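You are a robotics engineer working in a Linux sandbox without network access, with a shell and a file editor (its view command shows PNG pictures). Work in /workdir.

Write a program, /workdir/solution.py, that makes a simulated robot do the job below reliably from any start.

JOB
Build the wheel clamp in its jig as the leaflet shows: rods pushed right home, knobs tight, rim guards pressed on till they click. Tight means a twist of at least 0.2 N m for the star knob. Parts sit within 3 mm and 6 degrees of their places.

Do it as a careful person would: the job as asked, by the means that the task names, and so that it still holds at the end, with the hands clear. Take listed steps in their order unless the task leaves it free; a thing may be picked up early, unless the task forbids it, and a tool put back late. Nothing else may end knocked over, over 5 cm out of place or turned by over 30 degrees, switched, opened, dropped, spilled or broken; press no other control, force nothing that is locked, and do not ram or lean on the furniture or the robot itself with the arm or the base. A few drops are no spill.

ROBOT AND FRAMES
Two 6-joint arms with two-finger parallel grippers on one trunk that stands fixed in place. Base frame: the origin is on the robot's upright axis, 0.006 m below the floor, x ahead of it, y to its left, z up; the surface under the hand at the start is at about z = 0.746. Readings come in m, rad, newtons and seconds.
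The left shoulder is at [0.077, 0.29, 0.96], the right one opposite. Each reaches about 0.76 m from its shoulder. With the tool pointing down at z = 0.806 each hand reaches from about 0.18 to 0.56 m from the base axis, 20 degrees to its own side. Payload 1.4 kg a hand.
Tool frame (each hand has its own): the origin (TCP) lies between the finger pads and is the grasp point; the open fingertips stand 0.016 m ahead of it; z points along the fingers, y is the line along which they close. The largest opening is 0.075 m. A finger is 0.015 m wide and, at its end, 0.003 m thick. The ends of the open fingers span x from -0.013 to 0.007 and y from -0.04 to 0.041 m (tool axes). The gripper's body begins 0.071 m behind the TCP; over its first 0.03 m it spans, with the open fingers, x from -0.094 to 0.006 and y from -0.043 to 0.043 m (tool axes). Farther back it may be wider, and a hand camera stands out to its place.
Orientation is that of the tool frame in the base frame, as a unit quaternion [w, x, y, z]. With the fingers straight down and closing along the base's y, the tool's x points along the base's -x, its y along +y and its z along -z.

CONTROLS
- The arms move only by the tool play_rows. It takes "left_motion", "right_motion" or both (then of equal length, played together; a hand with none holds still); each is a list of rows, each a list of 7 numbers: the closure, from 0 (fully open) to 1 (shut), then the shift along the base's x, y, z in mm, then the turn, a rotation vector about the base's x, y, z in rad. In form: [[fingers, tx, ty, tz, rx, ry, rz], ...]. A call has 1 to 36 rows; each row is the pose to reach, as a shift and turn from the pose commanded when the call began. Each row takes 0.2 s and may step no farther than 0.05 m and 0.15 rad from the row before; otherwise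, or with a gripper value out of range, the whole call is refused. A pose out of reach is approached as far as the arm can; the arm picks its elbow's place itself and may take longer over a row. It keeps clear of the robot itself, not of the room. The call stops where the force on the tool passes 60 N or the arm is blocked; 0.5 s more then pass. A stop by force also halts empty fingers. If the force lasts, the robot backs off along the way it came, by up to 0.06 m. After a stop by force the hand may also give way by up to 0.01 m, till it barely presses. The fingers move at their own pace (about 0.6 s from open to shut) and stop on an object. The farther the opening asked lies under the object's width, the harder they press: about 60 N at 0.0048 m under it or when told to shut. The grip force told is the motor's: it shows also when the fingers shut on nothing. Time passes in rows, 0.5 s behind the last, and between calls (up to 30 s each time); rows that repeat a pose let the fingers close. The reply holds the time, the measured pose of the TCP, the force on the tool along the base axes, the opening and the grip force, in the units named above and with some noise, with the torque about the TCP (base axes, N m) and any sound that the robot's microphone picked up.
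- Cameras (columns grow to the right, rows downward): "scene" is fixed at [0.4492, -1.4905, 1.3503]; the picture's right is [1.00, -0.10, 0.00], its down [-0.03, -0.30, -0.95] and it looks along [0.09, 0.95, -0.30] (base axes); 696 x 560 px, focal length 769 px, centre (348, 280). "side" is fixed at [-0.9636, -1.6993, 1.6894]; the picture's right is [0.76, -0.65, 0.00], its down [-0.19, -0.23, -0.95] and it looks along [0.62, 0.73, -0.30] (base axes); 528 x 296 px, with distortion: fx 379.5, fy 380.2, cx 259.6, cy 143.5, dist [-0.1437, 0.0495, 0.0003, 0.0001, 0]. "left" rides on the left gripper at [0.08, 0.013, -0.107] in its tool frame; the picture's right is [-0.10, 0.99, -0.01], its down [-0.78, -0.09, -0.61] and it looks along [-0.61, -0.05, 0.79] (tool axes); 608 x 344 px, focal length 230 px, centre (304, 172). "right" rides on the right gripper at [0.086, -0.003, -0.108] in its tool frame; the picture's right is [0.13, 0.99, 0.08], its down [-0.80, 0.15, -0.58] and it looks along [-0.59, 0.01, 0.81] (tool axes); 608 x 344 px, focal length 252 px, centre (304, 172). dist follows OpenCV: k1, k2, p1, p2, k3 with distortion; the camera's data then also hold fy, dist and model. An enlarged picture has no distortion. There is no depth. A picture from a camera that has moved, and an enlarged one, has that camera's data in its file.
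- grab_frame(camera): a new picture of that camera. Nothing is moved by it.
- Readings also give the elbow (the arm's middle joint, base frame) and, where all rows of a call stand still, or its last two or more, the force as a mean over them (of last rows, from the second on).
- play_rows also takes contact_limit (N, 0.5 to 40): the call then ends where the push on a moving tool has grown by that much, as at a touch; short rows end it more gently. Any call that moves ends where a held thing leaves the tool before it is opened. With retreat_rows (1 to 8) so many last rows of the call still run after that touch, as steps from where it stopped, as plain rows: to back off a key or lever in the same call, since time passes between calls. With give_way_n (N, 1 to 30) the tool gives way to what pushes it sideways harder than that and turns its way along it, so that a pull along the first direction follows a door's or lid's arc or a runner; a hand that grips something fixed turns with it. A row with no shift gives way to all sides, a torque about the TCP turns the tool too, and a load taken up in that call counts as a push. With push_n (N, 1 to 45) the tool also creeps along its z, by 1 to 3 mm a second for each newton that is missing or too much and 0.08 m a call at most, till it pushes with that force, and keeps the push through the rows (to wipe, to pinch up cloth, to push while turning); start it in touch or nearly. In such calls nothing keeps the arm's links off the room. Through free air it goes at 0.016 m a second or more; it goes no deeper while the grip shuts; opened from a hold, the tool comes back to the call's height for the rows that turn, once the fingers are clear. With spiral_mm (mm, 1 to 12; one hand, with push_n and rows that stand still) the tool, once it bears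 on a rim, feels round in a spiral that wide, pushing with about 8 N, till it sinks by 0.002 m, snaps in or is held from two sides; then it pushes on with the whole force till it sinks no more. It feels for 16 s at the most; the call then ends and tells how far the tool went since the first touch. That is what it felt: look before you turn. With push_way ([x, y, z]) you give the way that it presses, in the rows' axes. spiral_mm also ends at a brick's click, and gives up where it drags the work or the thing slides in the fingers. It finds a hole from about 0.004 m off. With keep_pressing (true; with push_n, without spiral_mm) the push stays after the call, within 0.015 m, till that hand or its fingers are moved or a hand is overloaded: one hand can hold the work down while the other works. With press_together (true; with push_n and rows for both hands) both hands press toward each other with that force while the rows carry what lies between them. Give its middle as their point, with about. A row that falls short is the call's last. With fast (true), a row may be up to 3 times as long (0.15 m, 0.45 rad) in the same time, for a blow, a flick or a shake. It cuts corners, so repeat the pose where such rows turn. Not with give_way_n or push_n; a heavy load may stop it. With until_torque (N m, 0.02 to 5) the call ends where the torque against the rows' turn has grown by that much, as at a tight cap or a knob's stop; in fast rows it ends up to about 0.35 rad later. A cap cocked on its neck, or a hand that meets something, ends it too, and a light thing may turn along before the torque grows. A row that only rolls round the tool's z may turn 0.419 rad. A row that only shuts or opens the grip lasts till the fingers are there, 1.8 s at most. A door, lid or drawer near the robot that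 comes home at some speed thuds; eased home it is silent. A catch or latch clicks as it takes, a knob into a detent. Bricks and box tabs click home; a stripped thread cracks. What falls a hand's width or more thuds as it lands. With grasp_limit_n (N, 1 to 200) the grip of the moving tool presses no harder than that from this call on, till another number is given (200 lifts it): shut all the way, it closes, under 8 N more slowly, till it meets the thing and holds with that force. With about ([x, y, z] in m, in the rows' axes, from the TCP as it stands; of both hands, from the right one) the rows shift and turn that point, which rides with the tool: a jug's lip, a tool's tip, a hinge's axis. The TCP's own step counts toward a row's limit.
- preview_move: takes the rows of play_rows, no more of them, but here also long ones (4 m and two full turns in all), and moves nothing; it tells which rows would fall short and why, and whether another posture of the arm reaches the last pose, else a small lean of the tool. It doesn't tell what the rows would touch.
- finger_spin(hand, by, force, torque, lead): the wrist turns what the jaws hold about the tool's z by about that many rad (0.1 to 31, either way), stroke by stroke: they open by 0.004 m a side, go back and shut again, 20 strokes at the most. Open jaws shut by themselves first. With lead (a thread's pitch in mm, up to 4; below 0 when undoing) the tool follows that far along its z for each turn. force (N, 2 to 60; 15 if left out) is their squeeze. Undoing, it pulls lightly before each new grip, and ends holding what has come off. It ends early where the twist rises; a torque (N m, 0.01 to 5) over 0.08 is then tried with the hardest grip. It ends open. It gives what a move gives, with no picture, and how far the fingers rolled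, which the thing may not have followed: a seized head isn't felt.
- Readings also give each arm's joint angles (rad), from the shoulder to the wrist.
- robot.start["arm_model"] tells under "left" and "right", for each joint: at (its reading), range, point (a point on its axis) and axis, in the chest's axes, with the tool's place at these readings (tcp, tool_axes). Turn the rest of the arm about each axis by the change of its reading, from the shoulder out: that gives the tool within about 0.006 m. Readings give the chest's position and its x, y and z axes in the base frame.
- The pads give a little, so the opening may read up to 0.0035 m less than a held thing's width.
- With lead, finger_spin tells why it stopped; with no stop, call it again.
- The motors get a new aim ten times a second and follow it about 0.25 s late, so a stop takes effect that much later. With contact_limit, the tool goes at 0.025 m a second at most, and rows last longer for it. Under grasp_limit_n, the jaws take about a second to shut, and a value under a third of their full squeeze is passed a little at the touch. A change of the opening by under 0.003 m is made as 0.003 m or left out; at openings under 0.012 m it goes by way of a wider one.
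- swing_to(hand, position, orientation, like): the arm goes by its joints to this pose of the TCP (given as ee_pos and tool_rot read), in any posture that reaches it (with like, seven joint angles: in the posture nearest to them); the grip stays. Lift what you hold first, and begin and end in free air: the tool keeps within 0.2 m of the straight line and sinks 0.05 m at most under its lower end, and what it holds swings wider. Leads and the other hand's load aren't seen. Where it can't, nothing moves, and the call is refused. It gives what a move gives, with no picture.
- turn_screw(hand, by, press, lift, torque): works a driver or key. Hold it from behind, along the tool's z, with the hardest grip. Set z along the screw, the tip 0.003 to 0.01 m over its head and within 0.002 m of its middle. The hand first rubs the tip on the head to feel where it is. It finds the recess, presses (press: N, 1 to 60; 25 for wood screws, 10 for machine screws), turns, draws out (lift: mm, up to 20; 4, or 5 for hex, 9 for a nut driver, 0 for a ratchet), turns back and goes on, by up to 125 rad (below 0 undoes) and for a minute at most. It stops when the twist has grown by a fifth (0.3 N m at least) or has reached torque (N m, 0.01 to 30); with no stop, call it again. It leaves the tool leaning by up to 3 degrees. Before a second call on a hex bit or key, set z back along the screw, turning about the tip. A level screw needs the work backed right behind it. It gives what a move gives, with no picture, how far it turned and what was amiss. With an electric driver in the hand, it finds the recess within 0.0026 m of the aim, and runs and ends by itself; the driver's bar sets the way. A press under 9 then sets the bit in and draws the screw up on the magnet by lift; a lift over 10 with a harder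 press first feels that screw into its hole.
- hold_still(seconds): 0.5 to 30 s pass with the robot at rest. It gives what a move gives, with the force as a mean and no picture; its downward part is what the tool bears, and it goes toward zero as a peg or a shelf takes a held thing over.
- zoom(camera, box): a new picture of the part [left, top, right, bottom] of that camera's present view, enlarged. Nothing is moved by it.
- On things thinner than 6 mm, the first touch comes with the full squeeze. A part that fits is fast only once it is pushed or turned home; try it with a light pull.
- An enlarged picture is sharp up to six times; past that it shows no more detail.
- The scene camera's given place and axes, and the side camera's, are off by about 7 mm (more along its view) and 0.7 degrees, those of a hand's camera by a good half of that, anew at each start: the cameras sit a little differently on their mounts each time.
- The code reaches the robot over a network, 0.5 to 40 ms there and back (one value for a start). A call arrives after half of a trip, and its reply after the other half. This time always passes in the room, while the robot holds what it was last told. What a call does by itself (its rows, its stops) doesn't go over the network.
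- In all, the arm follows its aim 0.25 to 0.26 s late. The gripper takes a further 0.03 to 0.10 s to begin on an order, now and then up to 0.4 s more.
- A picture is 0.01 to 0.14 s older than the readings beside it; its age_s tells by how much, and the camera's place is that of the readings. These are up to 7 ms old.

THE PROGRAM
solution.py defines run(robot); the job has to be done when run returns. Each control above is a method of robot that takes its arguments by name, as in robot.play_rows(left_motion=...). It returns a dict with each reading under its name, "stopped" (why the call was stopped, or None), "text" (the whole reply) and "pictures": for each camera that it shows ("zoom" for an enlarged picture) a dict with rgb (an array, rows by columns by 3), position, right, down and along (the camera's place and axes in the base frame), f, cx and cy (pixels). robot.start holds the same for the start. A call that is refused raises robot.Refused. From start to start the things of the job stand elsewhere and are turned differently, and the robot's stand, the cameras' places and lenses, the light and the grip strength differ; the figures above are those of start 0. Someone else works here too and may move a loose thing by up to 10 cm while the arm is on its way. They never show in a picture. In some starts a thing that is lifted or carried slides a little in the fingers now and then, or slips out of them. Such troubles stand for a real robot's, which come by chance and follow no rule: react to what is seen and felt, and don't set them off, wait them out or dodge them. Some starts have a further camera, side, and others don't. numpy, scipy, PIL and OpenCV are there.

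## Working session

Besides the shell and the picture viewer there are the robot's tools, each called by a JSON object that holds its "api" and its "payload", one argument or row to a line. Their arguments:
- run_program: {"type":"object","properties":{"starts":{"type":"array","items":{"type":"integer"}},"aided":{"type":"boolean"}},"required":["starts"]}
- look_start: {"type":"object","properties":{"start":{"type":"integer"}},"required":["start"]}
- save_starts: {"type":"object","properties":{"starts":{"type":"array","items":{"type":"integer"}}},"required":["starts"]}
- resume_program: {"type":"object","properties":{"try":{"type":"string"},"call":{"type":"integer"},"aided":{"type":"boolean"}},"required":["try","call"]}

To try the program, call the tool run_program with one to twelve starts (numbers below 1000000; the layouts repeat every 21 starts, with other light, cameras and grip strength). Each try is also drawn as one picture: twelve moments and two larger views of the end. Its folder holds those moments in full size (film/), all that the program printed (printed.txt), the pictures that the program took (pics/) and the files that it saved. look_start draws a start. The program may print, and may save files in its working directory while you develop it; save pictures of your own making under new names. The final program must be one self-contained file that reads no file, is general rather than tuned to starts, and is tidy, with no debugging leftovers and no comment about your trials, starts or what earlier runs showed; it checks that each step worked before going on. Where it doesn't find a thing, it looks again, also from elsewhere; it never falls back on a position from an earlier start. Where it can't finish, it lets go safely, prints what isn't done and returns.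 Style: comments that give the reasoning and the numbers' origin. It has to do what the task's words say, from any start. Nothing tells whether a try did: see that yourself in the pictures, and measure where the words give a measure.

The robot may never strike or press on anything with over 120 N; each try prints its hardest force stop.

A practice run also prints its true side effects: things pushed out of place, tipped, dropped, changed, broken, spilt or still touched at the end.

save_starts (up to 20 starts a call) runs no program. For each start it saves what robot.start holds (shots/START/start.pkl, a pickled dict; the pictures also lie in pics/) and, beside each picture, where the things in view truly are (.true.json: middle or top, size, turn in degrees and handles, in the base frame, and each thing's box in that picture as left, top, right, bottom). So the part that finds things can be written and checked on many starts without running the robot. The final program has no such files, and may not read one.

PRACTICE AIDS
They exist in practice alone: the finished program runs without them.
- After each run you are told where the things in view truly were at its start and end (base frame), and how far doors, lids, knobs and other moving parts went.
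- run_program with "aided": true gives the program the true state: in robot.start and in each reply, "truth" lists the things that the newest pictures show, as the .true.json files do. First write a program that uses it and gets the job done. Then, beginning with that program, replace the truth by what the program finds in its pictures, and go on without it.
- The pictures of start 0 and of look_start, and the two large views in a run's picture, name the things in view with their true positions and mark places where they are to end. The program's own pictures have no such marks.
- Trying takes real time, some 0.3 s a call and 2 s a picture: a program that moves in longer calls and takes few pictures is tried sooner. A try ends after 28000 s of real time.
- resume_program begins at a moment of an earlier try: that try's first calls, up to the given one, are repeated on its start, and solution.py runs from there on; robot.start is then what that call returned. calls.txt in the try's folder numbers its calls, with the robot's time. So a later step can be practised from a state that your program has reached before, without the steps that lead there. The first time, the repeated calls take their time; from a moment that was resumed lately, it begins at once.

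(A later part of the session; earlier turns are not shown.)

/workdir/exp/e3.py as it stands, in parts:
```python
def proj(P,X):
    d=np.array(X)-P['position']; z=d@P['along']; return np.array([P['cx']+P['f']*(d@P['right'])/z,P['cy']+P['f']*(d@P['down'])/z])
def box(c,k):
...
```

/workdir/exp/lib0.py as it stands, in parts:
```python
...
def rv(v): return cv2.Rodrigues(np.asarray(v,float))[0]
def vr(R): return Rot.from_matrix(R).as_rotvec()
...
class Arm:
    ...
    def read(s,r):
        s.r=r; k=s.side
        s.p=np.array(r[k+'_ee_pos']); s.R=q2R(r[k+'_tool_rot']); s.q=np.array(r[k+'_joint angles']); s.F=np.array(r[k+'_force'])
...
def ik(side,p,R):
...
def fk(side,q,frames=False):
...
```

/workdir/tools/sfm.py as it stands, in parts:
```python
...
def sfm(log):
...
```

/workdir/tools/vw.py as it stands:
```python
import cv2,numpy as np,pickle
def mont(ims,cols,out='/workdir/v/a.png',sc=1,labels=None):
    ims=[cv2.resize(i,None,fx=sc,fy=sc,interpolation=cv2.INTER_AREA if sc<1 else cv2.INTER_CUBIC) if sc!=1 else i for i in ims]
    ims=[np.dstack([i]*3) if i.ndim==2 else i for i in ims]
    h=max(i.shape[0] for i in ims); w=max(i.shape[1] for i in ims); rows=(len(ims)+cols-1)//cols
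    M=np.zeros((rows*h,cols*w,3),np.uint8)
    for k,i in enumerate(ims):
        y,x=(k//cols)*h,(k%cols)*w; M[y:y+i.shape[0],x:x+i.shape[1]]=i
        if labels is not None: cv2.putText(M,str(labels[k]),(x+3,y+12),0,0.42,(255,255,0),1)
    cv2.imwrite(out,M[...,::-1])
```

View /workdir/v/a.png

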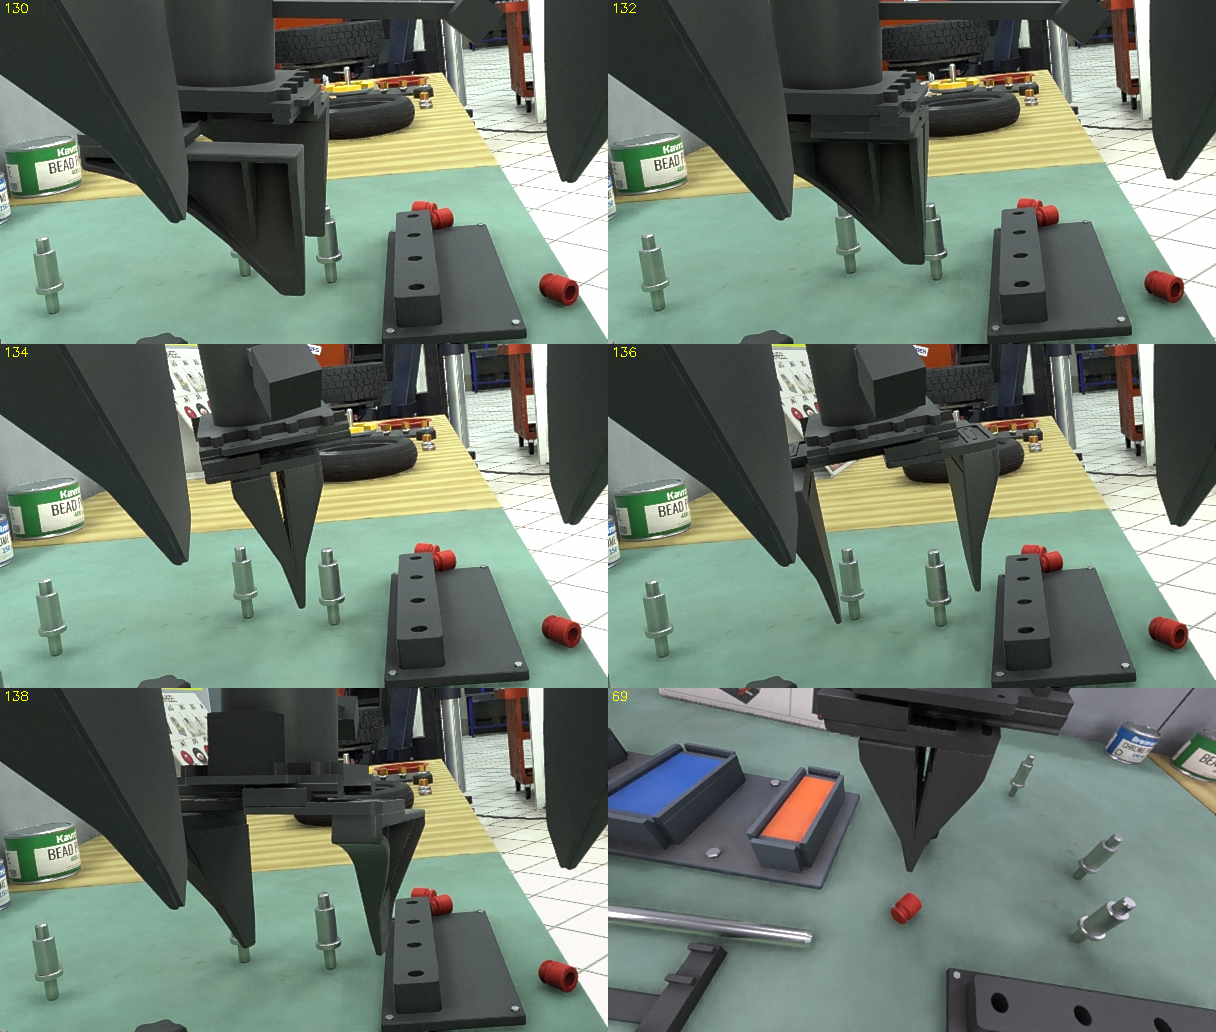

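View /workdir/v/b.png

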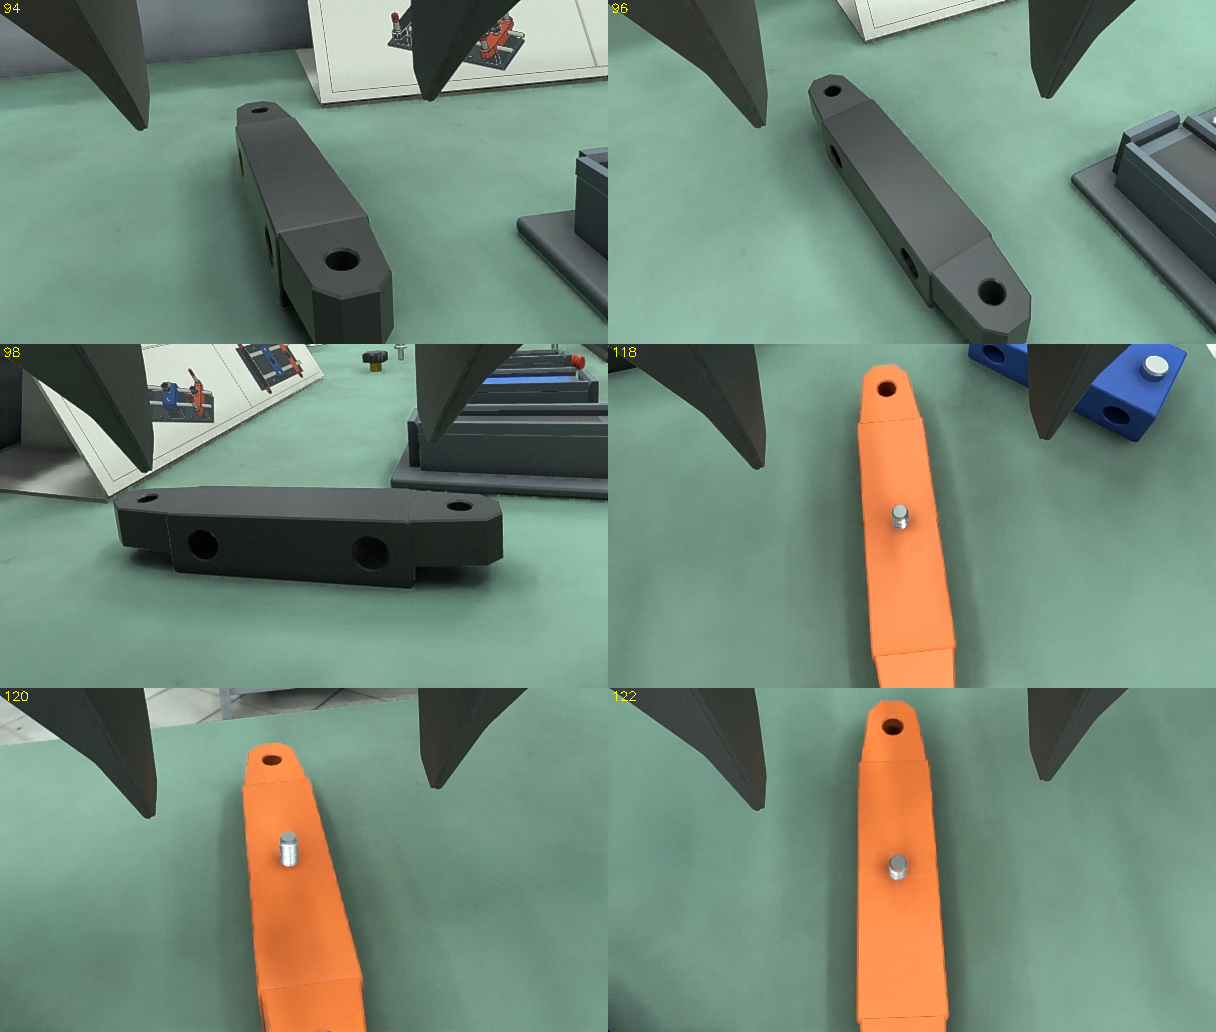

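```bash
cd /workdir; python3 - <<'E'
import sys; sys.path.insert(0,'tools')
from vw import *
log=pickle.load(open('runs/006_start0/log.pkl','rb'))
I=[1,2,7,77,82,86]; mont([log[i]['rgb'][::-1,::-1] for i in I],2,labels=I)
I=[21,23,25,29,31,33,37,39,41,45,47,49]; mont([log[i]['rgb'][::-1,::-1][:,130:480] for i in I],4,'v/b.png',labels=I)
E
```

```text
(no output)
```

View /workdir/v/a.png

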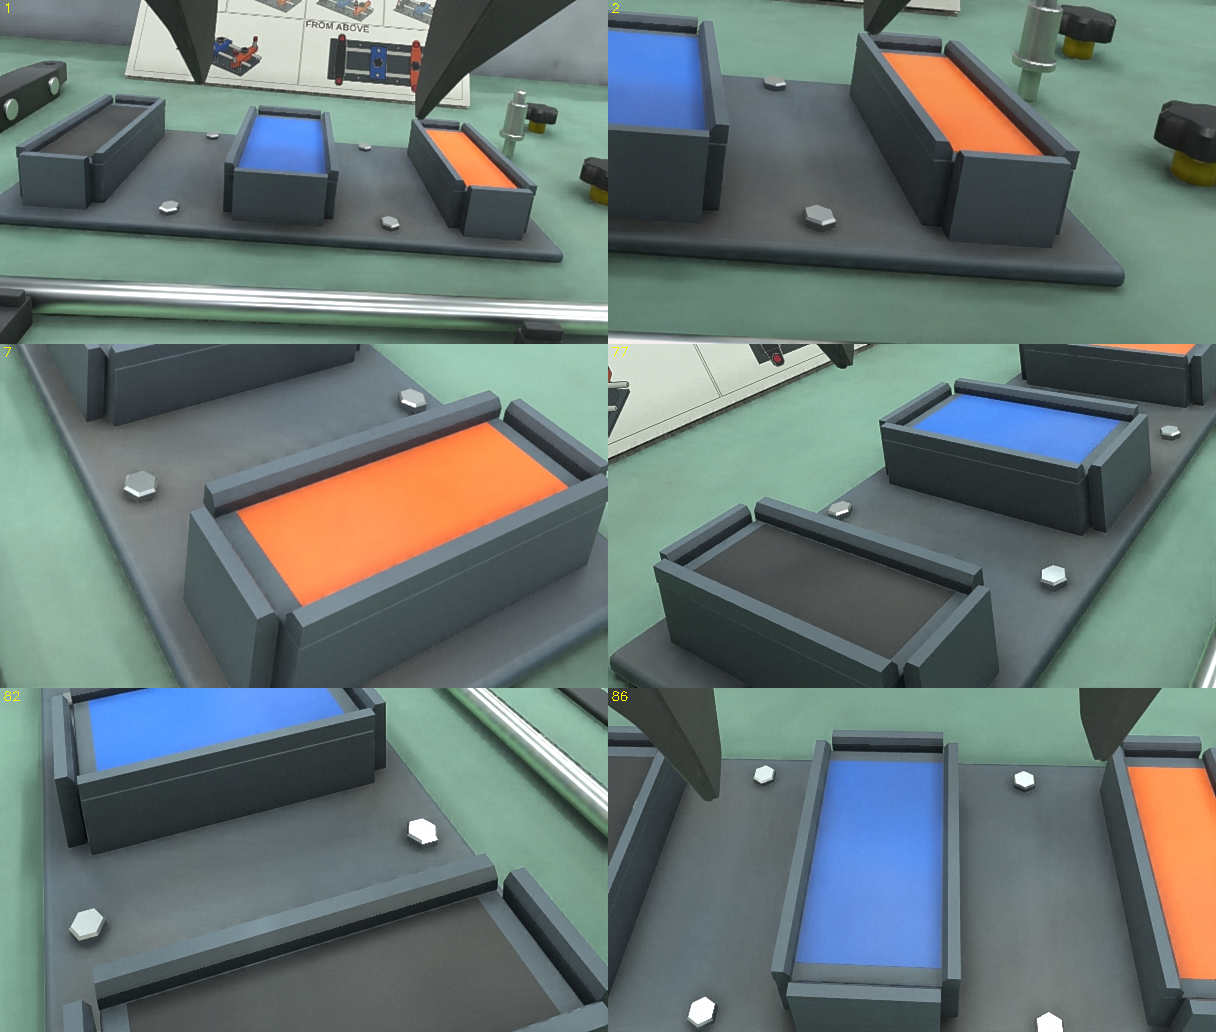

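View /workdir/v/b.png

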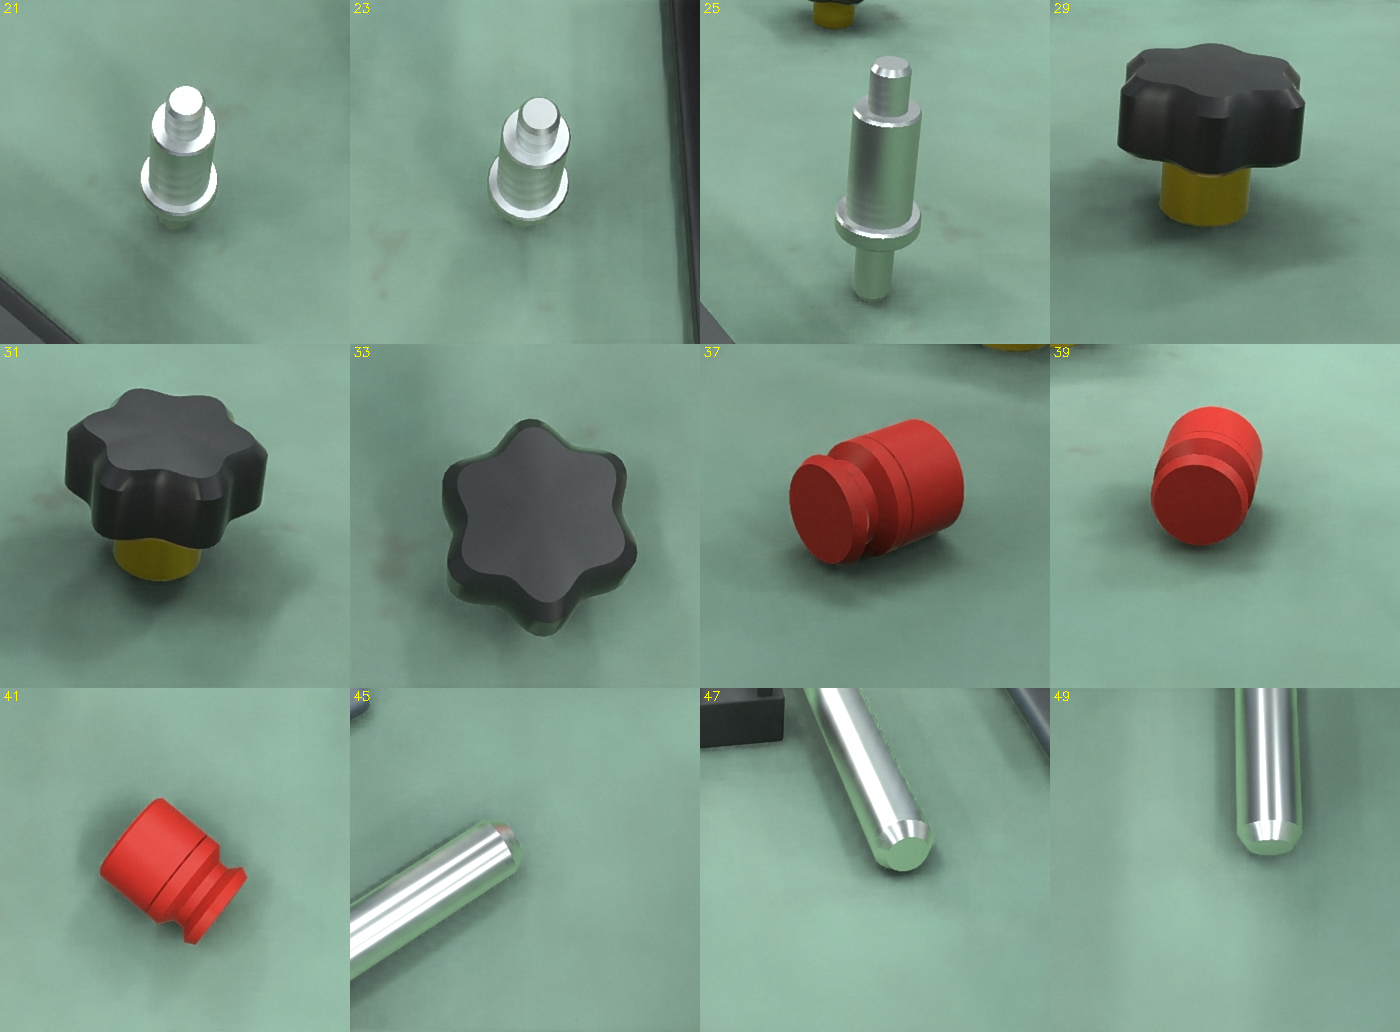

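```bash
cd /workdir; cat > tools/pose6.py <<'E'
import sys; sys.path.insert(0,'/workdir/tools')
from sfm import *
l5=pickle.load(open('runs/005_start0/log.pkl','rb')); l6=pickle.load(open('runs/006_start0/log.pkl','rb'))
idx=[i for i,P in enumerate(l6) if P['box'] is None]
log=l5+[l6[i] for i in idx]
R,C,X,cnt,R0,C0=sfm(log)
from scipy.optimize import least_squares
def gravity(side,q):
    p,R,pts,ax=fk(side,q,True)
    ms=[((pts[1]+pts[2])/2,1.4,1),((pts[2]+pts[3])/2,1.0,2),((pts[3]+pts[4])/2,0.5,3),(pts[4]+R[:,2]*0.02,0.4,4),(pts[4]+R[:,2]*0.08,0.7,5)]
    return np.array([sum(np.cross(c-pts[j],[0,0,-9.8*m])@ax[j] for c,m,k in ms if k>=j) for j in range(6)])
out={}
for side in ('right','left'):
    A=[i for i,P in enumerate(log) if P['side']==side]; I=[i for i in A if cnt[i]>=50]
    Q={i:ik(side,log[i]['p'],log[i]['R']) for i in A}; G={i:gravity(side,Q[i]) for i in A}
    def mod(y,i):
        p0,T0=fk(side,Q[i]); p,T=fk(side,Q[i]+y[7:13]+y[19:25]*G[i]*0.1)
        T=T@rv(y[13:16]); p=p+T@y[16:19]; dR=T@T0.T; c=p+dR@(C0[i]-p0); r=dR@R0[i]
        Gs=rv(y[0:3]); return Gs@r,Gs@(c-[.4,0,1])*(1+y[6])+[.4,0,1]+y[3:6]
    def res(y):
        o=[]
        for i in I:
            r,c=mod(y,i); o.append(np.r_[(c-C[i])*1e3,np.degrees(vr(r@R[i].T))*8])
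        return np.r_[np.ravel(o),y*10]
    y=least_squares(res,np.zeros(25),loss='soft_l1').x; print(side,np.degrees(y[:3]),y[3:7])
    for i in A:
        if i>=len(l5): out[idx[i-len(l5)]]=mod(y,i)
for i in range(len(l6)):
    if i not in out: out[i]=out[i-1]
pickle.dump(out,open('runs/006_start0/poses.pkl','wb'))
E
python3 tools/pose6.py; cat > tools/tri.py <<'E'
import pickle,numpy as np
np.set_printoptions(suppress=True,precision=1,linewidth=170)
log=pickle.load(open('/workdir/runs/006_start0/log.pkl','rb')); PO=pickle.load(open('/workdir/runs/006_start0/poses.pkl','rb'))
def ray(i,x,y):
    P=log[i]; u,v=608-x%608,344-y%344; R,C=PO[i]; d=R@[(u-P['cx'])/P['f'],(v-P['cy'])/P['f'],1]; return C,d/np.linalg.norm(d)
def tri(*o):
    A=0;b=0
    for k in o:
        C,d=ray(*k); M=np.eye(3)-np.outer(d,d); A=A+M; b=b+M@C
    X=np.linalg.solve(A,b); return X*1e3,np.array([np.linalg.norm(np.cross(X-ray(*k)[0],ray(*k)[1])) for k in o])*1e3
def atz(i,x,y,z):
    C,d=ray(i,x,y); return (C+d*(z/1e3-C[2])/d[2])*1e3
E
python3 - <<'E'
import sys; sys.path.insert(0,'tools')
from tri import *
print('blue far +y',tri((1,257,119),(86,833,761)))
print('blue far -y',tri((1,320,120),(86,942,762),(77,952,396)))
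print('blue near -y',tri((86,942,968),(77,1123,419)))
print('bolt near +y',tri((1,169,205),(86,701,1010),(77,1053,574),(82,422,830)))
print('bolt far +y',tri((1,212,135),(86,764,773),(77,839,508),(82,87,922)))
print('bolt far -y',tri((1,365,146),(86,1024,779),(2,775,81)))
print('bolt near -y',tri((1,390,221),(86,1049,1024)))
print('blue endwall near top outer +y',tri((1,233,175),(86,787,995),(77,1101,469)))
print('blue endwall near top outer -y',tri((1,326,178),(86,941,1001),(77,1148,418)))
print('blue endwall near bottom outer +y',tri((1,232,219),(77,1106,532)))
print('black endwall near top outer -y',tri((1,87,159),(77,992,592)))
E
```

```text
tracks 2626 median px 0.1749562406383363 inl 0.8809106830122592
right [-0.35090686 -0.63086741  0.25275493] [ 0.00729331 -0.00486475  0.00312891  0.00791604]
left [-0.29922742 -0.80837799  0.51264803] [-0.00380493  0.00054004  0.00422276  0.0078218 ]
blue far +y (array([592. , 112.3, 771.8]), array([0.5, 0.5]))
blue far -y (array([597.2,  63.1, 773.9]), array([1. , 1.8, 1.2]))
blue near -y (array([498.2,  53.3, 776.8]), array([0.8, 0.8]))
bolt near +y (array([482.5, 139.3, 754.9]), array([0.3, 0.7, 0.7, 0. ]))
bolt far +y (array([594.4, 148.3, 754.1]), array([1.2, 1.2, 0.4, 0.7]))
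bolt far -y (array([606.8,  24.2, 753.5]), array([0.1, 0.3, 0.2]))
bolt near -y (array([494.4,  15.2, 754.5]), array([0.1, 0.1]))
blue endwall near top outer +y (array([481.1, 103.5, 779.4]), array([1. , 1.2, 0.8]))
blue endwall near top outer -y (array([485.2,  53.5, 780.6]), array([1. , 1.2, 1.4]))
blue endwall near bottom outer +y (array([480.1, 103.4, 752.1]), array([0.5, 0.5]))
black endwall near top outer -y (array([474.3, 181.6, 780. ]), array([1.2, 1.2]))
```

```bash
cd /workdir; mkdir -p src; cat > src/10_geom.py <<'E'
import itertools
import math

import cv2
import numpy as np
from scipy.optimize import least_squares
from scipy.spatial import ConvexHull
from scipy.spatial.transform import Rotation

# ---------------------------------------------------------------------------------------------
# Geometry. Lengths are in mm and angles in rad throughout; poses are 4 x 4 matrices.
# ---------------------------------------------------------------------------------------------

DEG = math.pi / 180
EX, EY, EZ = np.eye(3)


def norm(v):
    return float(np.linalg.norm(v))


def unit(v):
    v = np.asarray(v, float)
    return v / np.maximum(np.linalg.norm(v, axis=-1, keepdims=True), 1e-12)


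def rot(vector):
    return cv2.Rodrigues(np.array(vector, float))[0]


def rotvec(matrix):
    return Rotation.from_matrix(matrix).as_rotvec()


def pose(rotation=None, position=(0, 0, 0)):
    T = np.eye(4)
    if rotation is not None:
        T[:3, :3] = rotation
    T[:3, 3] = position
    return T


def inv(T):
    return pose(T[:3, :3].T, -T[:3, :3].T @ T[:3, 3])


def apply(T, points):
    return np.asarray(points, float) @ T[:3, :3].T + T[:3, 3]


def shifted(T, shift):
    return pose(T[:3, :3], T[:3, 3] + shift)


def turned(T, vector, about=None):
    """T turned by a rotation vector about a point (its own origin by default)."""
    about = T[:3, 3] if about is None else about
    R = rot(vector)
    return pose(R @ T[:3, :3], about + R @ (T[:3, 3] - about))


def nudged(T, twist):
    return pose(rot(twist[3:]) @ T[:3, :3], T[:3, 3] + twist[:3])


def twist_to(A, B):
    """The shift and turn for which nudged(A, twist) is B."""
    return np.concatenate([B[:3, 3] - A[:3, 3], rotvec(B[:3, :3] @ A[:3, :3].T)])


def angle(a, b):
    return math.atan2(norm(np.cross(a, b)), float(np.dot(a, b)))


def arc(a, b):
    """The shortest rotation vector that turns direction a into direction b."""
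    axis = np.cross(a, b)
    if norm(axis) < 1e-9:
        axis = np.cross(a, EX if abs(a[0]) < 0.9 else EY)
    return unit(axis) * angle(a, b)


def heading(v):
    return math.atan2(v[1], v[0])


def nearest_rotation(matrix):
    u, _, vt = np.linalg.svd(matrix)
    return u @ vt


def circle(radius, z=0.0, n=36):
    a = np.arange(n) * 2 * math.pi / n
    return np.stack([radius * np.cos(a), radius * np.sin(a), np.full(n, float(z))], 1)


def rectangle(half_x, half_y, z=0.0):
    return np.array([[half_x, -half_y, z], [half_x, half_y, z],
                     [-half_x, half_y, z], [-half_x, -half_y, z]], float)


class Hull:
    """A convex solid, as its corners and its face planes (normal . x + offset <= 0 inside)."""

    def __init__(self, points, planes=None):
        self.points = np.asarray(points, float).reshape(-1, 3)
        if planes is None:
            planes = np.unique(ConvexHull(self.points).equations.round(4), axis=0)
        self.planes = planes
        self.centre = self.points.mean(0)
        self.radius = math.sqrt(((self.points - self.centre) ** 2).sum(1).max())

    def moved(self, T, grow=0.0):
        normals = self.planes[:, :3] @ T[:3, :3].T
        offsets = self.planes[:, 3] - normals @ T[:3, 3] - grow
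        hull = Hull(apply(T, self.points), np.column_stack([normals, offsets]))
        hull.radius += 2 * max(grow, 0)
        return hull


def hidden(eye, points, hulls):
    """Which points lie behind one of the hulls; a point on a hull's own surface is not hidden."""
    rays = points - eye
    lengths = np.linalg.norm(rays, axis=1)
    out = np.zeros(len(points), bool)
    if not hulls or not len(points):
        return out
    centres = np.array([h.centre for h in hulls]) - eye
    radii = np.array([h.radius for h in hulls])[:, None]
    along = centres @ (rays / lengths[:, None]).T
    near = ((centres ** 2).sum(1)[:, None] - along ** 2 < radii ** 2) & (along - radii < lengths)
    for k in np.flatnonzero(near.any(1)):
        chosen = np.flatnonzero(near[k] & ~out)
        planes = hulls[k].planes
        slope = rays[chosen] @ planes[:, :3].T + 1e-12
        t = -(planes[:, :3] @ eye + planes[:, 3] + 0.1) / slope
        enter = np.where(slope < 0, t, 0).max(1, initial=0)
        leave = np.where(slope > 0, t, 1).min(1, initial=1)
        out[chosen] = enter < leave
    return out


class Shape:
    """A rigid thing: the edges that a camera can see of it, and convex solids that fill it."""

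    def __init__(self):
        self.pieces = []
        self.hulls = []

    def add_edges(self, a, b, face_a, face_b, outline_only=False):
        flag = np.full((len(a), 1), float(outline_only))
        self.pieces.append(np.hstack([a, b, np.broadcast_to(face_a, a.shape),
                                      np.broadcast_to(face_b, a.shape), flag]))

    def mark(self, ring, normal):
        """A closed line drawn on a face: a hole's rim or the border of a painted patch."""
        self.add_edges(ring, np.roll(ring, -1, 0), normal, normal)

    def loft(self, rings, round_=False, soft=(), solid=True):
        """A body through a stack of counter-clockwise rings. The sides of a round body, and the
        rings listed in soft, show only where they form the outline."""
        rings = np.asarray(rings, float)
        ahead = np.roll(rings, -1, 1)
        sides = unit(np.cross(ahead[1:] - rings[:-1], rings[1:] - ahead[:-1]))
        up = unit(np.cross(rings[0] - rings[0].mean(0), ahead[0] - rings[0].mean(0)).sum(0))
        faces = [-up, *sides, up]
        for j, ring in enumerate(rings):
            self.add_edges(ring, ahead[j], faces[j], faces[j + 1], j in soft)
        for j, side in enumerate(sides):
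            if (rings[j + 1] - rings[j]).mean(0) @ up > 0.3:
                self.add_edges(rings[j], rings[j + 1], np.roll(side, 1, 0), side, round_)
                if solid:
                    self.hulls.append(Hull(rings[j:j + 2]))

    def lathe(self, profile, T=np.eye(4), n=36, soft=()):
        self.loft([apply(T, circle(r, z, n)) for r, z in profile], round_=n > 8, soft=soft)

    def finish(self, scale=1.0):
        """Scale the shape and cut its edges into pieces short enough to be culled one by one."""
        edges = np.vstack(self.pieces)
        count = np.ceil(np.linalg.norm(edges[:, 3:6] - edges[:, :3], axis=1) / 5).astype(int)
        self.index = np.repeat(np.arange(len(edges)), count)
        self.part = np.concatenate([np.arange(c) for c in count])[:, None]
        self.count = count[self.index][:, None]
        edges = edges[self.index]
        self.step = (edges[:, 3:6] - edges[:, :3]) / self.count * scale
        self.start = edges[:, :3] * scale + self.part * self.step
        self.face_a, self.face_b = edges[:, 6:9], edges[:, 9:12]
        self.outline_only = edges[:, 12] > 0
        self.hulls = [Hull(h.points * scale, h.planes * [1, 1, 1, scale]) for h in self.hulls]
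        self.corners = np.vstack([h.points for h in self.hulls] or [self.start])
        return self
E
cat > src/30_fit.py <<'E'


# ---------------------------------------------------------------------------------------------
# Fitting shapes to pictures. Colours and light change, edges do not, so a thing's pose is found
# by laying its projected edges onto the picture's edges.
# ---------------------------------------------------------------------------------------------

EDGE_BINS = 12
EDGE_HALF = 2.5  # grey levels per pixel at which an edge counts half: just above the grain


class View:
    """One picture, with the camera's pose T and the solids of the hand that block its sight."""

    def __init__(self, rgb, f, cx, cy, T, blockers=()):
        self.rgb, self.f, self.T = rgb, f, T
        self.centre = np.array([cx, cy]) - 0.5
        self.size = np.array(rgb.shape[1::-1])
        self.blockers = list(blockers)  # in the camera's own frame
        self.cache = {}

    @property
    def eye(self):
        return self.T[:3, 3]

    def project(self, points):
        local = apply(inv(self.T), points)
        return self.centre + self.f * local[..., :2] / np.maximum(local[..., 2:], 1.0)

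    def ray(self, pixels):
        flat = (np.asarray(pixels, float) - self.centre) / self.f
        return unit(np.concatenate([flat, np.ones_like(flat[..., :1])], -1)) @ self.T[:3, :3].T

    def at_height(self, pixels, z):
        rays = self.ray(pixels)
        return self.eye + rays * (z - self.eye[2]) / np.minimum(rays[..., 2:], -1e-3)

    def inside(self, pixels, border=3):
        return ((pixels >= border) & (pixels < self.size - 1 - border)).all(-1)

    def sees(self, points, others=()):
        points = np.asarray(points, float).reshape(-1, 3)
        seen = self.inside(self.project(points))
        seen[seen] = ~hidden(np.zeros(3), apply(inv(self.T), points[seen]), self.blockers)
        seen[seen] = ~hidden(self.eye, points[seen], list(others))
        return seen

    def tensor(self, level):
        """The colour structure tensor (xx, xy, yy) of the picture, halved `level` times."""
        if ('tensor', level) not in self.cache:
            image = self.rgb.astype(np.float32)
            for _ in range(level):
                image = cv2.resize(image, None, fx=0.5, fy=0.5, interpolation=cv2.INTER_AREA)
            image = cv2.GaussianBlur(image, (0, 0), 0.6 if level else 0.8)
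            gx = cv2.Sobel(image, cv2.CV_32F, 1, 0, scale=1 / 8)
            gy = cv2.Sobel(image, cv2.CV_32F, 0, 1, scale=1 / 8)
            self.cache['tensor', level] = np.dstack(
                [(a * b) @ np.full(3, 1 / 3, np.float32) for a, b in ((gx, gx), (gx, gy), (gy, gy))])
        return self.cache['tensor', level]

    def responses(self, level):
        """For each edge direction, a map of how clearly (0 to 1) such an edge runs there."""
        if ('responses', level) not in self.cache:
            maps = []
            for a in np.arange(EDGE_BINS) * math.pi / EDGE_BINS:
                clear = edge_strength(self.tensor(level), math.cos(a), math.sin(a))[1]
                maps.append(cv2.GaussianBlur(clear, (0, 0), 0.8))
            self.cache['responses', level] = np.array(maps)
        return self.cache['responses', level]


def edge_strength(tensor, nx, ny):
    """The gradient across an edge with this normal, and how clear and well aligned it is."""
    xx, xy, yy = tensor[..., 0], tensor[..., 1], tensor[..., 2]
    across = np.maximum(xx * (nx * nx) + xy * (2 * nx * ny) + yy * (ny * ny), 0)
    along = np.sqrt(np.maximum(xx + yy - across, 0))
    across = np.sqrt(across)
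    aligned = np.maximum(across - 1.5 * along, 0)
    return across, aligned ** 2 / (across * aligned + EDGE_HALF ** 2)


def edge_samples(shape, T, view, others=(), most=400, spacing=2.5):
    """Points spread over the shape's visible edges: where they lie on the shape, their pixels,
    the edges' normals in the picture, and the index of each one's piece of edge."""
    M = inv(view.T) @ T
    eye = inv(M)[:3, 3]
    sight = eye - shape.start
    front_a = (sight * shape.face_a).sum(1) > 0
    front_b = (sight * shape.face_b).sum(1) > 0
    index = np.flatnonzero(np.where(shape.outline_only, front_a != front_b, front_a | front_b))
    a = apply(M, shape.start[index])
    b = a + shape.step[index] @ M[:3, :3].T
    pa, pb = (view.centre + view.f * c[:, :2] / np.maximum(c[:, 2:], 1.0) for c in (a, b))
    keep = (a[:, 2] > 20) & (view.inside(pa) | view.inside(pb))
    index, pa, run = index[keep], pa[keep], (pb - pa)[keep]
    ends = np.concatenate([[0], np.cumsum(np.linalg.norm(run, axis=1))])
    spacing = max(spacing, ends[-1] / most)
    at = np.arange(spacing / 2, ends[-1], spacing)
    k = np.searchsorted(ends, at) - 1
    t = ((at - ends[k]) / (ends[k + 1] - ends[k]))[:, None]
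    points = shape.start[index[k]] + t * shape.step[index[k]]
    world = apply(T, points)
    seen = ~hidden(eye, points, shape.hulls)
    seen[seen] = view.sees(world[seen], others)
    normals = unit(run[k][seen][:, ::-1] * [1, -1])
    return points[seen], view.project(world[seen]), normals, index[k][seen]


def edge_candidates(view, pixels, normals, reach, level):
    """Edges met along each normal within `reach` pixels of that level: their offsets in
    full-size pixels, and their clearness."""
    size = 2 ** level
    steps = np.arange(-reach - 1, reach + 2)
    at = (pixels[:, None] + 0.5) / size - 0.5 + steps[:, None] * normals[:, None]
    tensor = cv2.remap(view.tensor(level), at.astype(np.float32), None, cv2.INTER_LINEAR,
                       borderMode=cv2.BORDER_REPLICATE)
    across, clear = edge_strength(tensor, normals[:, :1], normals[:, 1:])
    left, mid, right = across[:, :-2], across[:, 1:-1], across[:, 2:]
    # The cameras sharpen, which leaves a weak echo beside every strong edge.
    strongest = cv2.dilate(across, np.ones((1, 7), np.uint8))[:, 1:-1]
    peak = (mid > left) & (mid >= right) & (mid > 0.25 * strongest)
    fine = np.clip(0.5 * (left - right) / np.minimum(left - 2 * mid + right, -1e-6), -0.5, 0.5)
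    return (steps[1:-1] + fine) * size, clear[:, 1:-1] * peak


def shift_scores(view, pixels, normals, reach, level):
    """The mean edge response of a template for every shift within `reach` pixels of that level."""
    maps = view.responses(level)
    bins = np.round(np.arctan2(normals[:, 1], normals[:, 0]) * EDGE_BINS / math.pi).astype(int)
    at = np.round((pixels + 0.5) / 2 ** level - 0.5).astype(int)
    total = np.zeros((2 * reach + 1, 2 * reach + 1), np.float32)
    for (x, y), b in zip(at.tolist(), (bins % EDGE_BINS).tolist()):
        top, left = max(reach - y, 0), max(reach - x, 0)
        patch = maps[b, y - reach + top:y + reach + 1, x - reach + left:x + reach + 1]
        total[top:top + patch.shape[0], left:left + patch.shape[1]] += patch
    return total / max(len(at), 1)


def spread(shift, turn, axes=np.eye(3)):
    """The information matrix of a pose known to these standard deviations along the given axes."""
    info = np.zeros((6, 6))
    info[:3, :3] = axes @ np.diag(np.ones(3) / np.square(shift)) @ axes.T
    info[3:, 3:] = axes @ np.diag(np.ones(3) / np.square(turn)) @ axes.T
    return info


class Fit:
    """A fitted pose T, the share of its edges that were found (score), how many edge points
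    were in sight (count), and the information matrix that the pictures give on the pose."""

    def __init__(self, T, score=0.0, count=0, info=np.zeros((6, 6))):
        self.T, self.score, self.count, self.info = T, score, count, info


# Stages of a fit: picture level, and the first and last width (pixels) of the matching window.
STAGES = ((2, 2.5, 1.2), (1, 2.2, 1.0), (0, 2.0, 1.0), (0, 1.0, 0.7))


def refine(shape, T, views, prior, others=(), level=1, believed=None, most=400):
    """Pull a pose onto the edges in the views, from coarse (`level`) to fine.
    `prior` is the information matrix that ties it to the pose `believed`."""
    believed = T if believed is None else believed
    fit = Fit(T)
    for level, wide, narrow in STAGES[2 - level:]:
        size, found = 2 ** level, []
        for view in views:
            points, pixels, normals, _ = edge_samples(shape, T, view, others, most)
            if len(points) < 6:
                continue
            arm = points @ T[:3, :3].T
            local = apply(inv(view.T), arm + T[:3, 3])
            slope = np.column_stack([normals, -(normals * local[:, :2]).sum(1) / local[:, 2]])
            slope = (slope * view.f / local[:, 2:]) @ view.T[:3, :3].T
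            found.append((np.hstack([slope, np.cross(arm, slope)]),
                          *edge_candidates(view, pixels, normals, int(3 * wide), level)))
        if not found:
            return Fit(T)
        jacobian, offsets, clear = (np.vstack(column) for column in zip(*found))
        # Neighbouring points err alike, so all together count as some 30 points of 0.4 pixels.
        trust = min(1.0, 30 / len(offsets)) / (0.4 * size) ** 2
        start, step = twist_to(believed, T), np.zeros(6)
        for width in np.geomspace(wide, narrow, 10) * size:
            miss = offsets - (jacobian @ step)[:, None]
            likely = clear * np.exp(-0.5 * (miss / width) ** 2)
            total = likely.sum(1)
            target = (likely * offsets).sum(1) / (total + 1e-9)
            weighted = jacobian.T * (trust * total / (total + 0.15))
            info = weighted @ jacobian
            step = np.linalg.solve(info + prior, weighted @ target - prior @ start)
        T = nudged(T, step)
        miss = offsets - (jacobian @ step)[:, None]
        score = (clear * np.exp(-0.5 * (miss / size) ** 2)).max(1).mean()
        fit = Fit(T, float(score), len(offsets), info)
    return fit


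def slide(shape, T, view, reach, level, others=(), peaks=1):
    """Slide a pose across the line of sight, by up to `reach` mm, to where its edges match best.
    Returns (score, pose) for the best few places."""
    _, pixels, normals, _ = edge_samples(shape, T, view, others, most=200)
    if len(pixels) < 6:
        return []
    depth = max(apply(inv(view.T), T[:3, 3])[2], 60)
    pixel = depth / view.f * 2 ** level
    cells = int(np.clip(reach / pixel, 1, 80))
    scores = shift_scores(view, pixels, normals, cells, level)
    ys, xs = np.nonzero(scores >= cv2.dilate(scores, np.ones((5, 5), np.uint8)))
    best = np.argsort(-scores[ys, xs])[:peaks]
    return [(float(scores[y, x]), shifted(T, view.T[:3, :2] @ [x - cells, y - cells] * pixel))
            for y, x in zip(ys[best], xs[best])]
E
cat > tools/shapes_p.py <<'E'
# parametric shapes for offline measuring (start-0 scale)
def jig_p(p):
    s=Shape()
    s.hulls.append(Hull([rectangle(p['px'],p['py'],z)+[0,p['pc'],0] for z in (0,p['pz']-0.3)]))
    if p.get('_plate'): s.loft([rectangle(p['px'],p['py'],z)+[0,p['pc'],0] for z in (1,p['pz']-1)],soft=(0,1),round_=True,solid=False)
    for y,w in ((p['yo'],p['wo']),(0,p['wb']),(p['yk'],p['wk'])):
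        at=np.array([0,y,0]); t=p['t']; L=p['L']
        s.hulls.append(Hull([rectangle(L,w,z)+at for z in (0,p['fz'])]))
        s.mark(rectangle(p['cl'],w-p['cw'],p['fz'])+at,EZ)
        for k,(d,h) in enumerate(((p['Le'],w+p['ew']),(w,L))*2):
            sec=np.array([(d,p['pz'] if k%2==0 else p['fz']),(d+t,p['pz']),(d+t,p['top']),(d+p['cx'],p['top']),(d,p['top']-p['cz'])])
            s.loft([np.array([(a,e,b) for a,b in sec])@rot(EZ*k*math.pi/2).T+at for e in (h,-h)])
    for x in (-1,1):
        for y in (p['b1'],p['b2']):
            s.lathe([(p['br'],p['pz']),(p['br'],p['bz']-p['bc']),(p['br']-p['bc'],p['bz'])],pose(rot(EZ*p['ba']/5),(x*p['bx'],y,0)),n=6)
    return s
JIG=dict(px=66,py=155,pc=1,pz=7,yo=-124,yk=124,wo=17,wb=25.4,wk=18.3,t=5.5,L=55.5,Le=55.5,fz=29.5,cl=49.5,cw=1.5,ew=0,top=35.5,cx=2.5,cz=2.5,b1=-62,b2=62,bx=56,br=4.6,bz=10,bc=0.6,ba=0)
SIDE=rot(EX*math.pi/2)
def body(s,p):
    b=0.4
    s.loft([rectangle(p['L'],p['w'],z) for z in (0,p['h'])])
def bores(s,p,sides):
    for x in (-1,1):
        for y in sides: s.mark(circle(p['R'])@SIDE.T+[x*p['bx'],y*p['w'],p['bz']],y*EY)
def ears(s,p):
    for k in (0,1):
        R=rot(EZ*k*math.pi); o=[(p['L'],p['e0']),(p['x1'],p['e1']),(p['x2'],p['e2'])]
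        o=[(x,-y) for x,y in o]+[(p['x3'],0)]+o[::-1]
        s.loft([np.array([(x,y,z) for x,y in o])@R.T for z in (p['ez'],p['et'])])
        s.mark((circle(p['hr'],p['et'])+[p['hx'],0,0])@R.T,EZ)
def stud(s,p): s.lathe([(p['sr'],p['h']),(p['sr'],p['st']-p['sc']),(p['sr2'],p['st'])],n=24)
def end_p(p):
    s=Shape(); body(s,p); bores(s,p,(-1,)); ears(s,p)
    for x in (-1,1): s.lathe([(p['cr'],0),(p['cr'],p['ch'])],pose(SIDE.T,(x*p['bx'],p['w'],p['bz'])))
    return s
END=dict(L=54,w=16.7,h=29.7,R=7.3,bx=37,bz=16,e0=15.5,x1=80,e1=12.5,x2=86,e2=7,x3=88,ez=7.5,et=29.6,hr=4.8,hx=74,cr=7.5,ch=2.5)
def slider_p(p):
    s=Shape(); body(s,p); bores(s,p,(-1,1)); ears(s,p); stud(s,p); return s
SLIDER=dict({k:v for k,v in END.items() if k[0]!='c'},sr=3.6,st=43,sc=0.7,sr2=3)
def carriage_p(p):
    s=Shape(); body(s,p); bores(s,p,(-1,1)); stud(s,p)
    for x in (-1,1): s.lathe([(p['kr'],p['h']),(p['kr'],p['kt']-p['kc']),(p['kr']-p['kc'],p['kt'])],pose(None,(x*p['kx'],0,0)))
    return s
CARRIAGE=dict(L=54,w=25,h=29.7,R=7.3,bx=37,bz=16,sr=3.6,st=43,sc=0.7,sr2=3,kr=6.3,kt=34.5,kc=0.8,kx=37)
def claw_p(p):
    s=Shape(); s.lathe([(p['r0'],0),(p['r1'],p['z1']),(p['r1'],p['z2']),(p['r2'],p['z2']),(p['r2'],p['z3']-p['c3']),(p['r2']-p['c3'],p['z3']),(p['r3'],p['z3']),(p['r3'],p['z4']-p['c4']),(p['r3']-p['c4'],p['z4']),(p['r4'],p['z4']),(p['r4'],p['z5']),(p['r5'],p['z6'])]); return s
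CLAW=dict(r0=3.8,r1=4.6,z1=1,z2=16,r2=10,z3=20,c3=.7,r3=7.6,z4=49.5,c4=.8,r4=4.5,z5=60,r5=3.5,z6=61.2)
def knob_p(p):
    s=Shape(); s.lathe([(p['r0'],0),(p['r0'],p['z1'])]); a=np.arange(72)*2*math.pi/72
    r=p['r']+p['a1']*np.cos(6*a)+p['a2']*np.cos(12*a)
    s.loft([circle(r,p['z1'],72),circle(r,p['z2'],72),circle(r*(1-p['c']/16),p['z3'],72)],round_=True,soft=(1,),solid=False)
    s.hulls.append(Hull([circle(r.min()-.3,p['z1'],12),circle(r.min()-.3,p['z2'],12),circle(r.min()-2.5,p['z3'],12)]))
    for k in range(3): s.hulls.append(Hull([rectangle(r.max()-1.6,2.8,z)@rot(EZ*k*math.pi/3).T for z in (p['z1'],p['z2'])]))
    return s
KNOB=dict(r0=8.3,z1=13.5,r=15.8,a1=1.5,a2=0.2,z2=26,z3=28.5,c=2)
def guard_p(p):
    s=Shape(); s.lathe([(p['r']-.5,0),(p['r'],.5),(p['r'],p['z1']),(p['r2'],p['z2']),(p['r3'],p['z3']),(p['r4'],p['z4'])],soft=(1,)); s.mark(circle(p['rb']),-EZ); return s
GUARD=dict(r=8.8,z1=13.5,r2=6.3,z2=16.3,r3=8.5,z3=19.5,r4=7.3,z4=21.2,rb=5.3)
def rod_p(p):
    s=Shape(); s.lathe([(p['r0'],0),(p['r'],p['z']),(p['r'],100)]); return s
ROD=dict(r0=4.3,r=6.4,z=3.5)
E
cat > tools/dev.py <<'E'
import sys,glob,pickle,time; sys.path.insert(0,'/workdir/tools')
for _f in sorted(glob.glob('/workdir/src/*.py')): exec(compile(open(_f).read(),_f,'exec'))
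from vw import mont
np.set_printoptions(suppress=True,precision=2,linewidth=170)
def overlay(view,items,others=(),k=1,im=None):
    im=cv2.resize(view.rgb,None,fx=k,fy=k,interpolation=cv2.INTER_CUBIC) if im is None else im
    for j,(sh,T) in enumerate(items):
        _,px,_,_=edge_samples(sh,T,view,others,most=900,spacing=4/k)
        for x,y in np.round((px+.5)*k-.5).astype(int): im[y,x]=[(255,0,255),(255,255,0),(0,255,255)][j%3]
    return im
E
cat > tools/measure.py <<'E'
from dev import *
exec(open('/workdir/tools/shapes_p.py').read())
log=pickle.load(open('/workdir/runs/006_start0/log.pkl','rb')); PO=pickle.load(open('/workdir/runs/006_start0/poses.pkl','rb'))
def mkview(i):
    P=log[i]; Tt=pose(P['R'],P['p']*1e3); Tc=pose(nearest_rotation(np.array([P['right'],P['down'],P['along']]).T),P['position']*1e3)
    bl=[Hull([(x,s*y,z) for x,y,z in [(8,35,18),(8,43,18),(-8,35,18),(-8,43,18),(8,35,-60),(8,62,-60),(-75,35,-60),(-75,62,-60)]]).moved(inv(Tc)@Tt,6) for s in (-1,1)]
    return View(P['rgb'],P['f'],P['cx'],P['cy'],pose(PO[i][0],PO[i][1]*1e3),bl)
def views(tag): return [mkview(i) for i,P in enumerate(log) if P['tag']==tag and P['box'] is not None]
def measure(fn,p,T0,V,fixed=(),its=8,sig=1.0,lv=1):
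    p=dict(p); keys=[k for k in p if k not in fixed and k[0]!='_']; sh=fn(p).finish()
    Ts=[slide(sh,T0,v,10,2)[0][1] for v in V]
    A=sum(np.eye(3)-np.outer(unit(T[:3,3]-v.eye),unit(T[:3,3]-v.eye)) for T,v in zip(Ts,V))
    b=sum((np.eye(3)-np.outer(unit(T[:3,3]-v.eye),unit(T[:3,3]-v.eye)))@T[:3,3] for T,v in zip(Ts,V)); T0=pose(T0[:3,:3],np.linalg.solve(A,b))
    pr=spread(sig,0.6*DEG)
    Ts=[refine(sh,T,[v],pr,level=2,believed=T0).T for T,v in zip(Ts,V)]
    for it in range(its):
        level=lv if it<3 else 0; wide=2.5 if it<5 else 1.3
        sh=fn(p).finish(); E0=np.vstack(sh.pieces)[:,:6]; dE=[(np.vstack(fn({**p,k:p[k]+.01}).pieces)[:,:6]-E0)/.01 for k in keys]
        n=len(keys); JJ=[];OO=[];CC=[]; PR=np.zeros((n+6*len(V),)*2); PR[:n,:n]=np.eye(n)*2; st=np.zeros(len(PR))
        for j,(T,v) in enumerate(zip(Ts,V)):
            pts,px,nm,ix=edge_samples(sh,T,v,most=1500); e=sh.index[ix]
            t=(np.linalg.norm(pts-E0[e,:3],axis=1)/np.linalg.norm(E0[e,3:]-E0[e,:3],axis=1))[:,None]
            arm=pts@T[:3,:3].T; lo=apply(inv(v.T),arm+T[:3,3]); sl=(np.c_[nm,-(nm*lo[:,:2]).sum(1)/lo[:,2]]*v.f/lo[:,2:])@v.T[:3,:3].T
            J=np.zeros((len(pts),len(PR))); J[:,n+6*j:n+6*j+6]=np.c_[sl,np.cross(arm,sl)]
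            for k,d in enumerate(dE): J[:,k]=(((d[e,:3]*(1-t)+d[e,3:]*t)@T[:3,:3].T)*sl).sum(1)
            o,c=edge_candidates(v,px,nm,int(3*wide),level); JJ.append(J);OO.append(o);CC.append(c)
            PR[n+6*j:n+6*j+6,n+6*j:n+6*j+6]=pr; st[n+6*j:n+6*j+6]=twist_to(T0,T)
        J,O,C=map(np.vstack,(JJ,OO,CC)); x=np.zeros(len(PR))
        for w in np.geomspace(wide,0.8,15)*2**level:
            m=O-(J@x)[:,None]; l=C*np.exp(-.5*(m/w)**2); tot=l.sum(1); tg=(l*O).sum(1)/(tot+1e-9); W=J.T*(tot/(tot+.15))
            x=np.linalg.solve(W@J+PR,W@tg-PR@st)
        for k,d in zip(keys,x): p[k]+=d
        for k in p:
            if k in('bc','kc','sc','c3','c4'): p[k]=max(p[k],.35)
        Ts=[nudged(T,x[n+6*j:n+6*j+6]) for j,T in enumerate(Ts)]
        T0=nudged(T0,np.median([twist_to(T0,T) for T in Ts],0))
    print(fn.__name__,'score %.2f'%(C*np.exp(-.5*m**2)).max(1).mean(),' '.join('%s=%.2f,'%kv for kv in p.items()),'\n at',T0[:3,3],rotvec(T0[:3,:3])/DEG,'sd',np.std([twist_to(T0,T) for T in Ts],0)*[1,1,1,57,57,57])
    sh=fn(p).finish()
    return p,[overlay(v,[(sh,T)])[::-1,::-1] for T,v in zip(Ts,V)],Ts
def P(x,y,z,yaw): return pose(rot(EZ*yaw*DEG),(x,y,z))
E
cd tools; time python3 - <<'E'
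from measure import *
p,ims,_=measure(jig_p,JIG,P(544.5,81.7,745,4.6),views('jig'),fixed=('px','py','pc','fz'))
mont([ims[i] for i in (1,5,19,23)],2)
E
```

```text
jig_p score 0.64 px=66.00, py=155.00, pc=1.00, pz=5.16, yo=-121.93, yk=122.18, wo=17.10, wb=25.53, wk=17.17, t=6.34, L=53.00, Le=54.22, fz=29.50, cl=46.64, cw=0.14, ew=-0.06, top=35.48, cx=2.07, cz=2.72, b1=-63.88, b2=60.91, bx=55.99, br=5.45, bz=8.34, bc=0.35, ba=0.03, 
 at [543.4   83.53 746.17] [-0.3   0.08  4.71] sd [0.68 1.   0.92 0.43 0.23 0.17]
real	0m9.380s
user	0m14.735s
sys	0m0.977s
```

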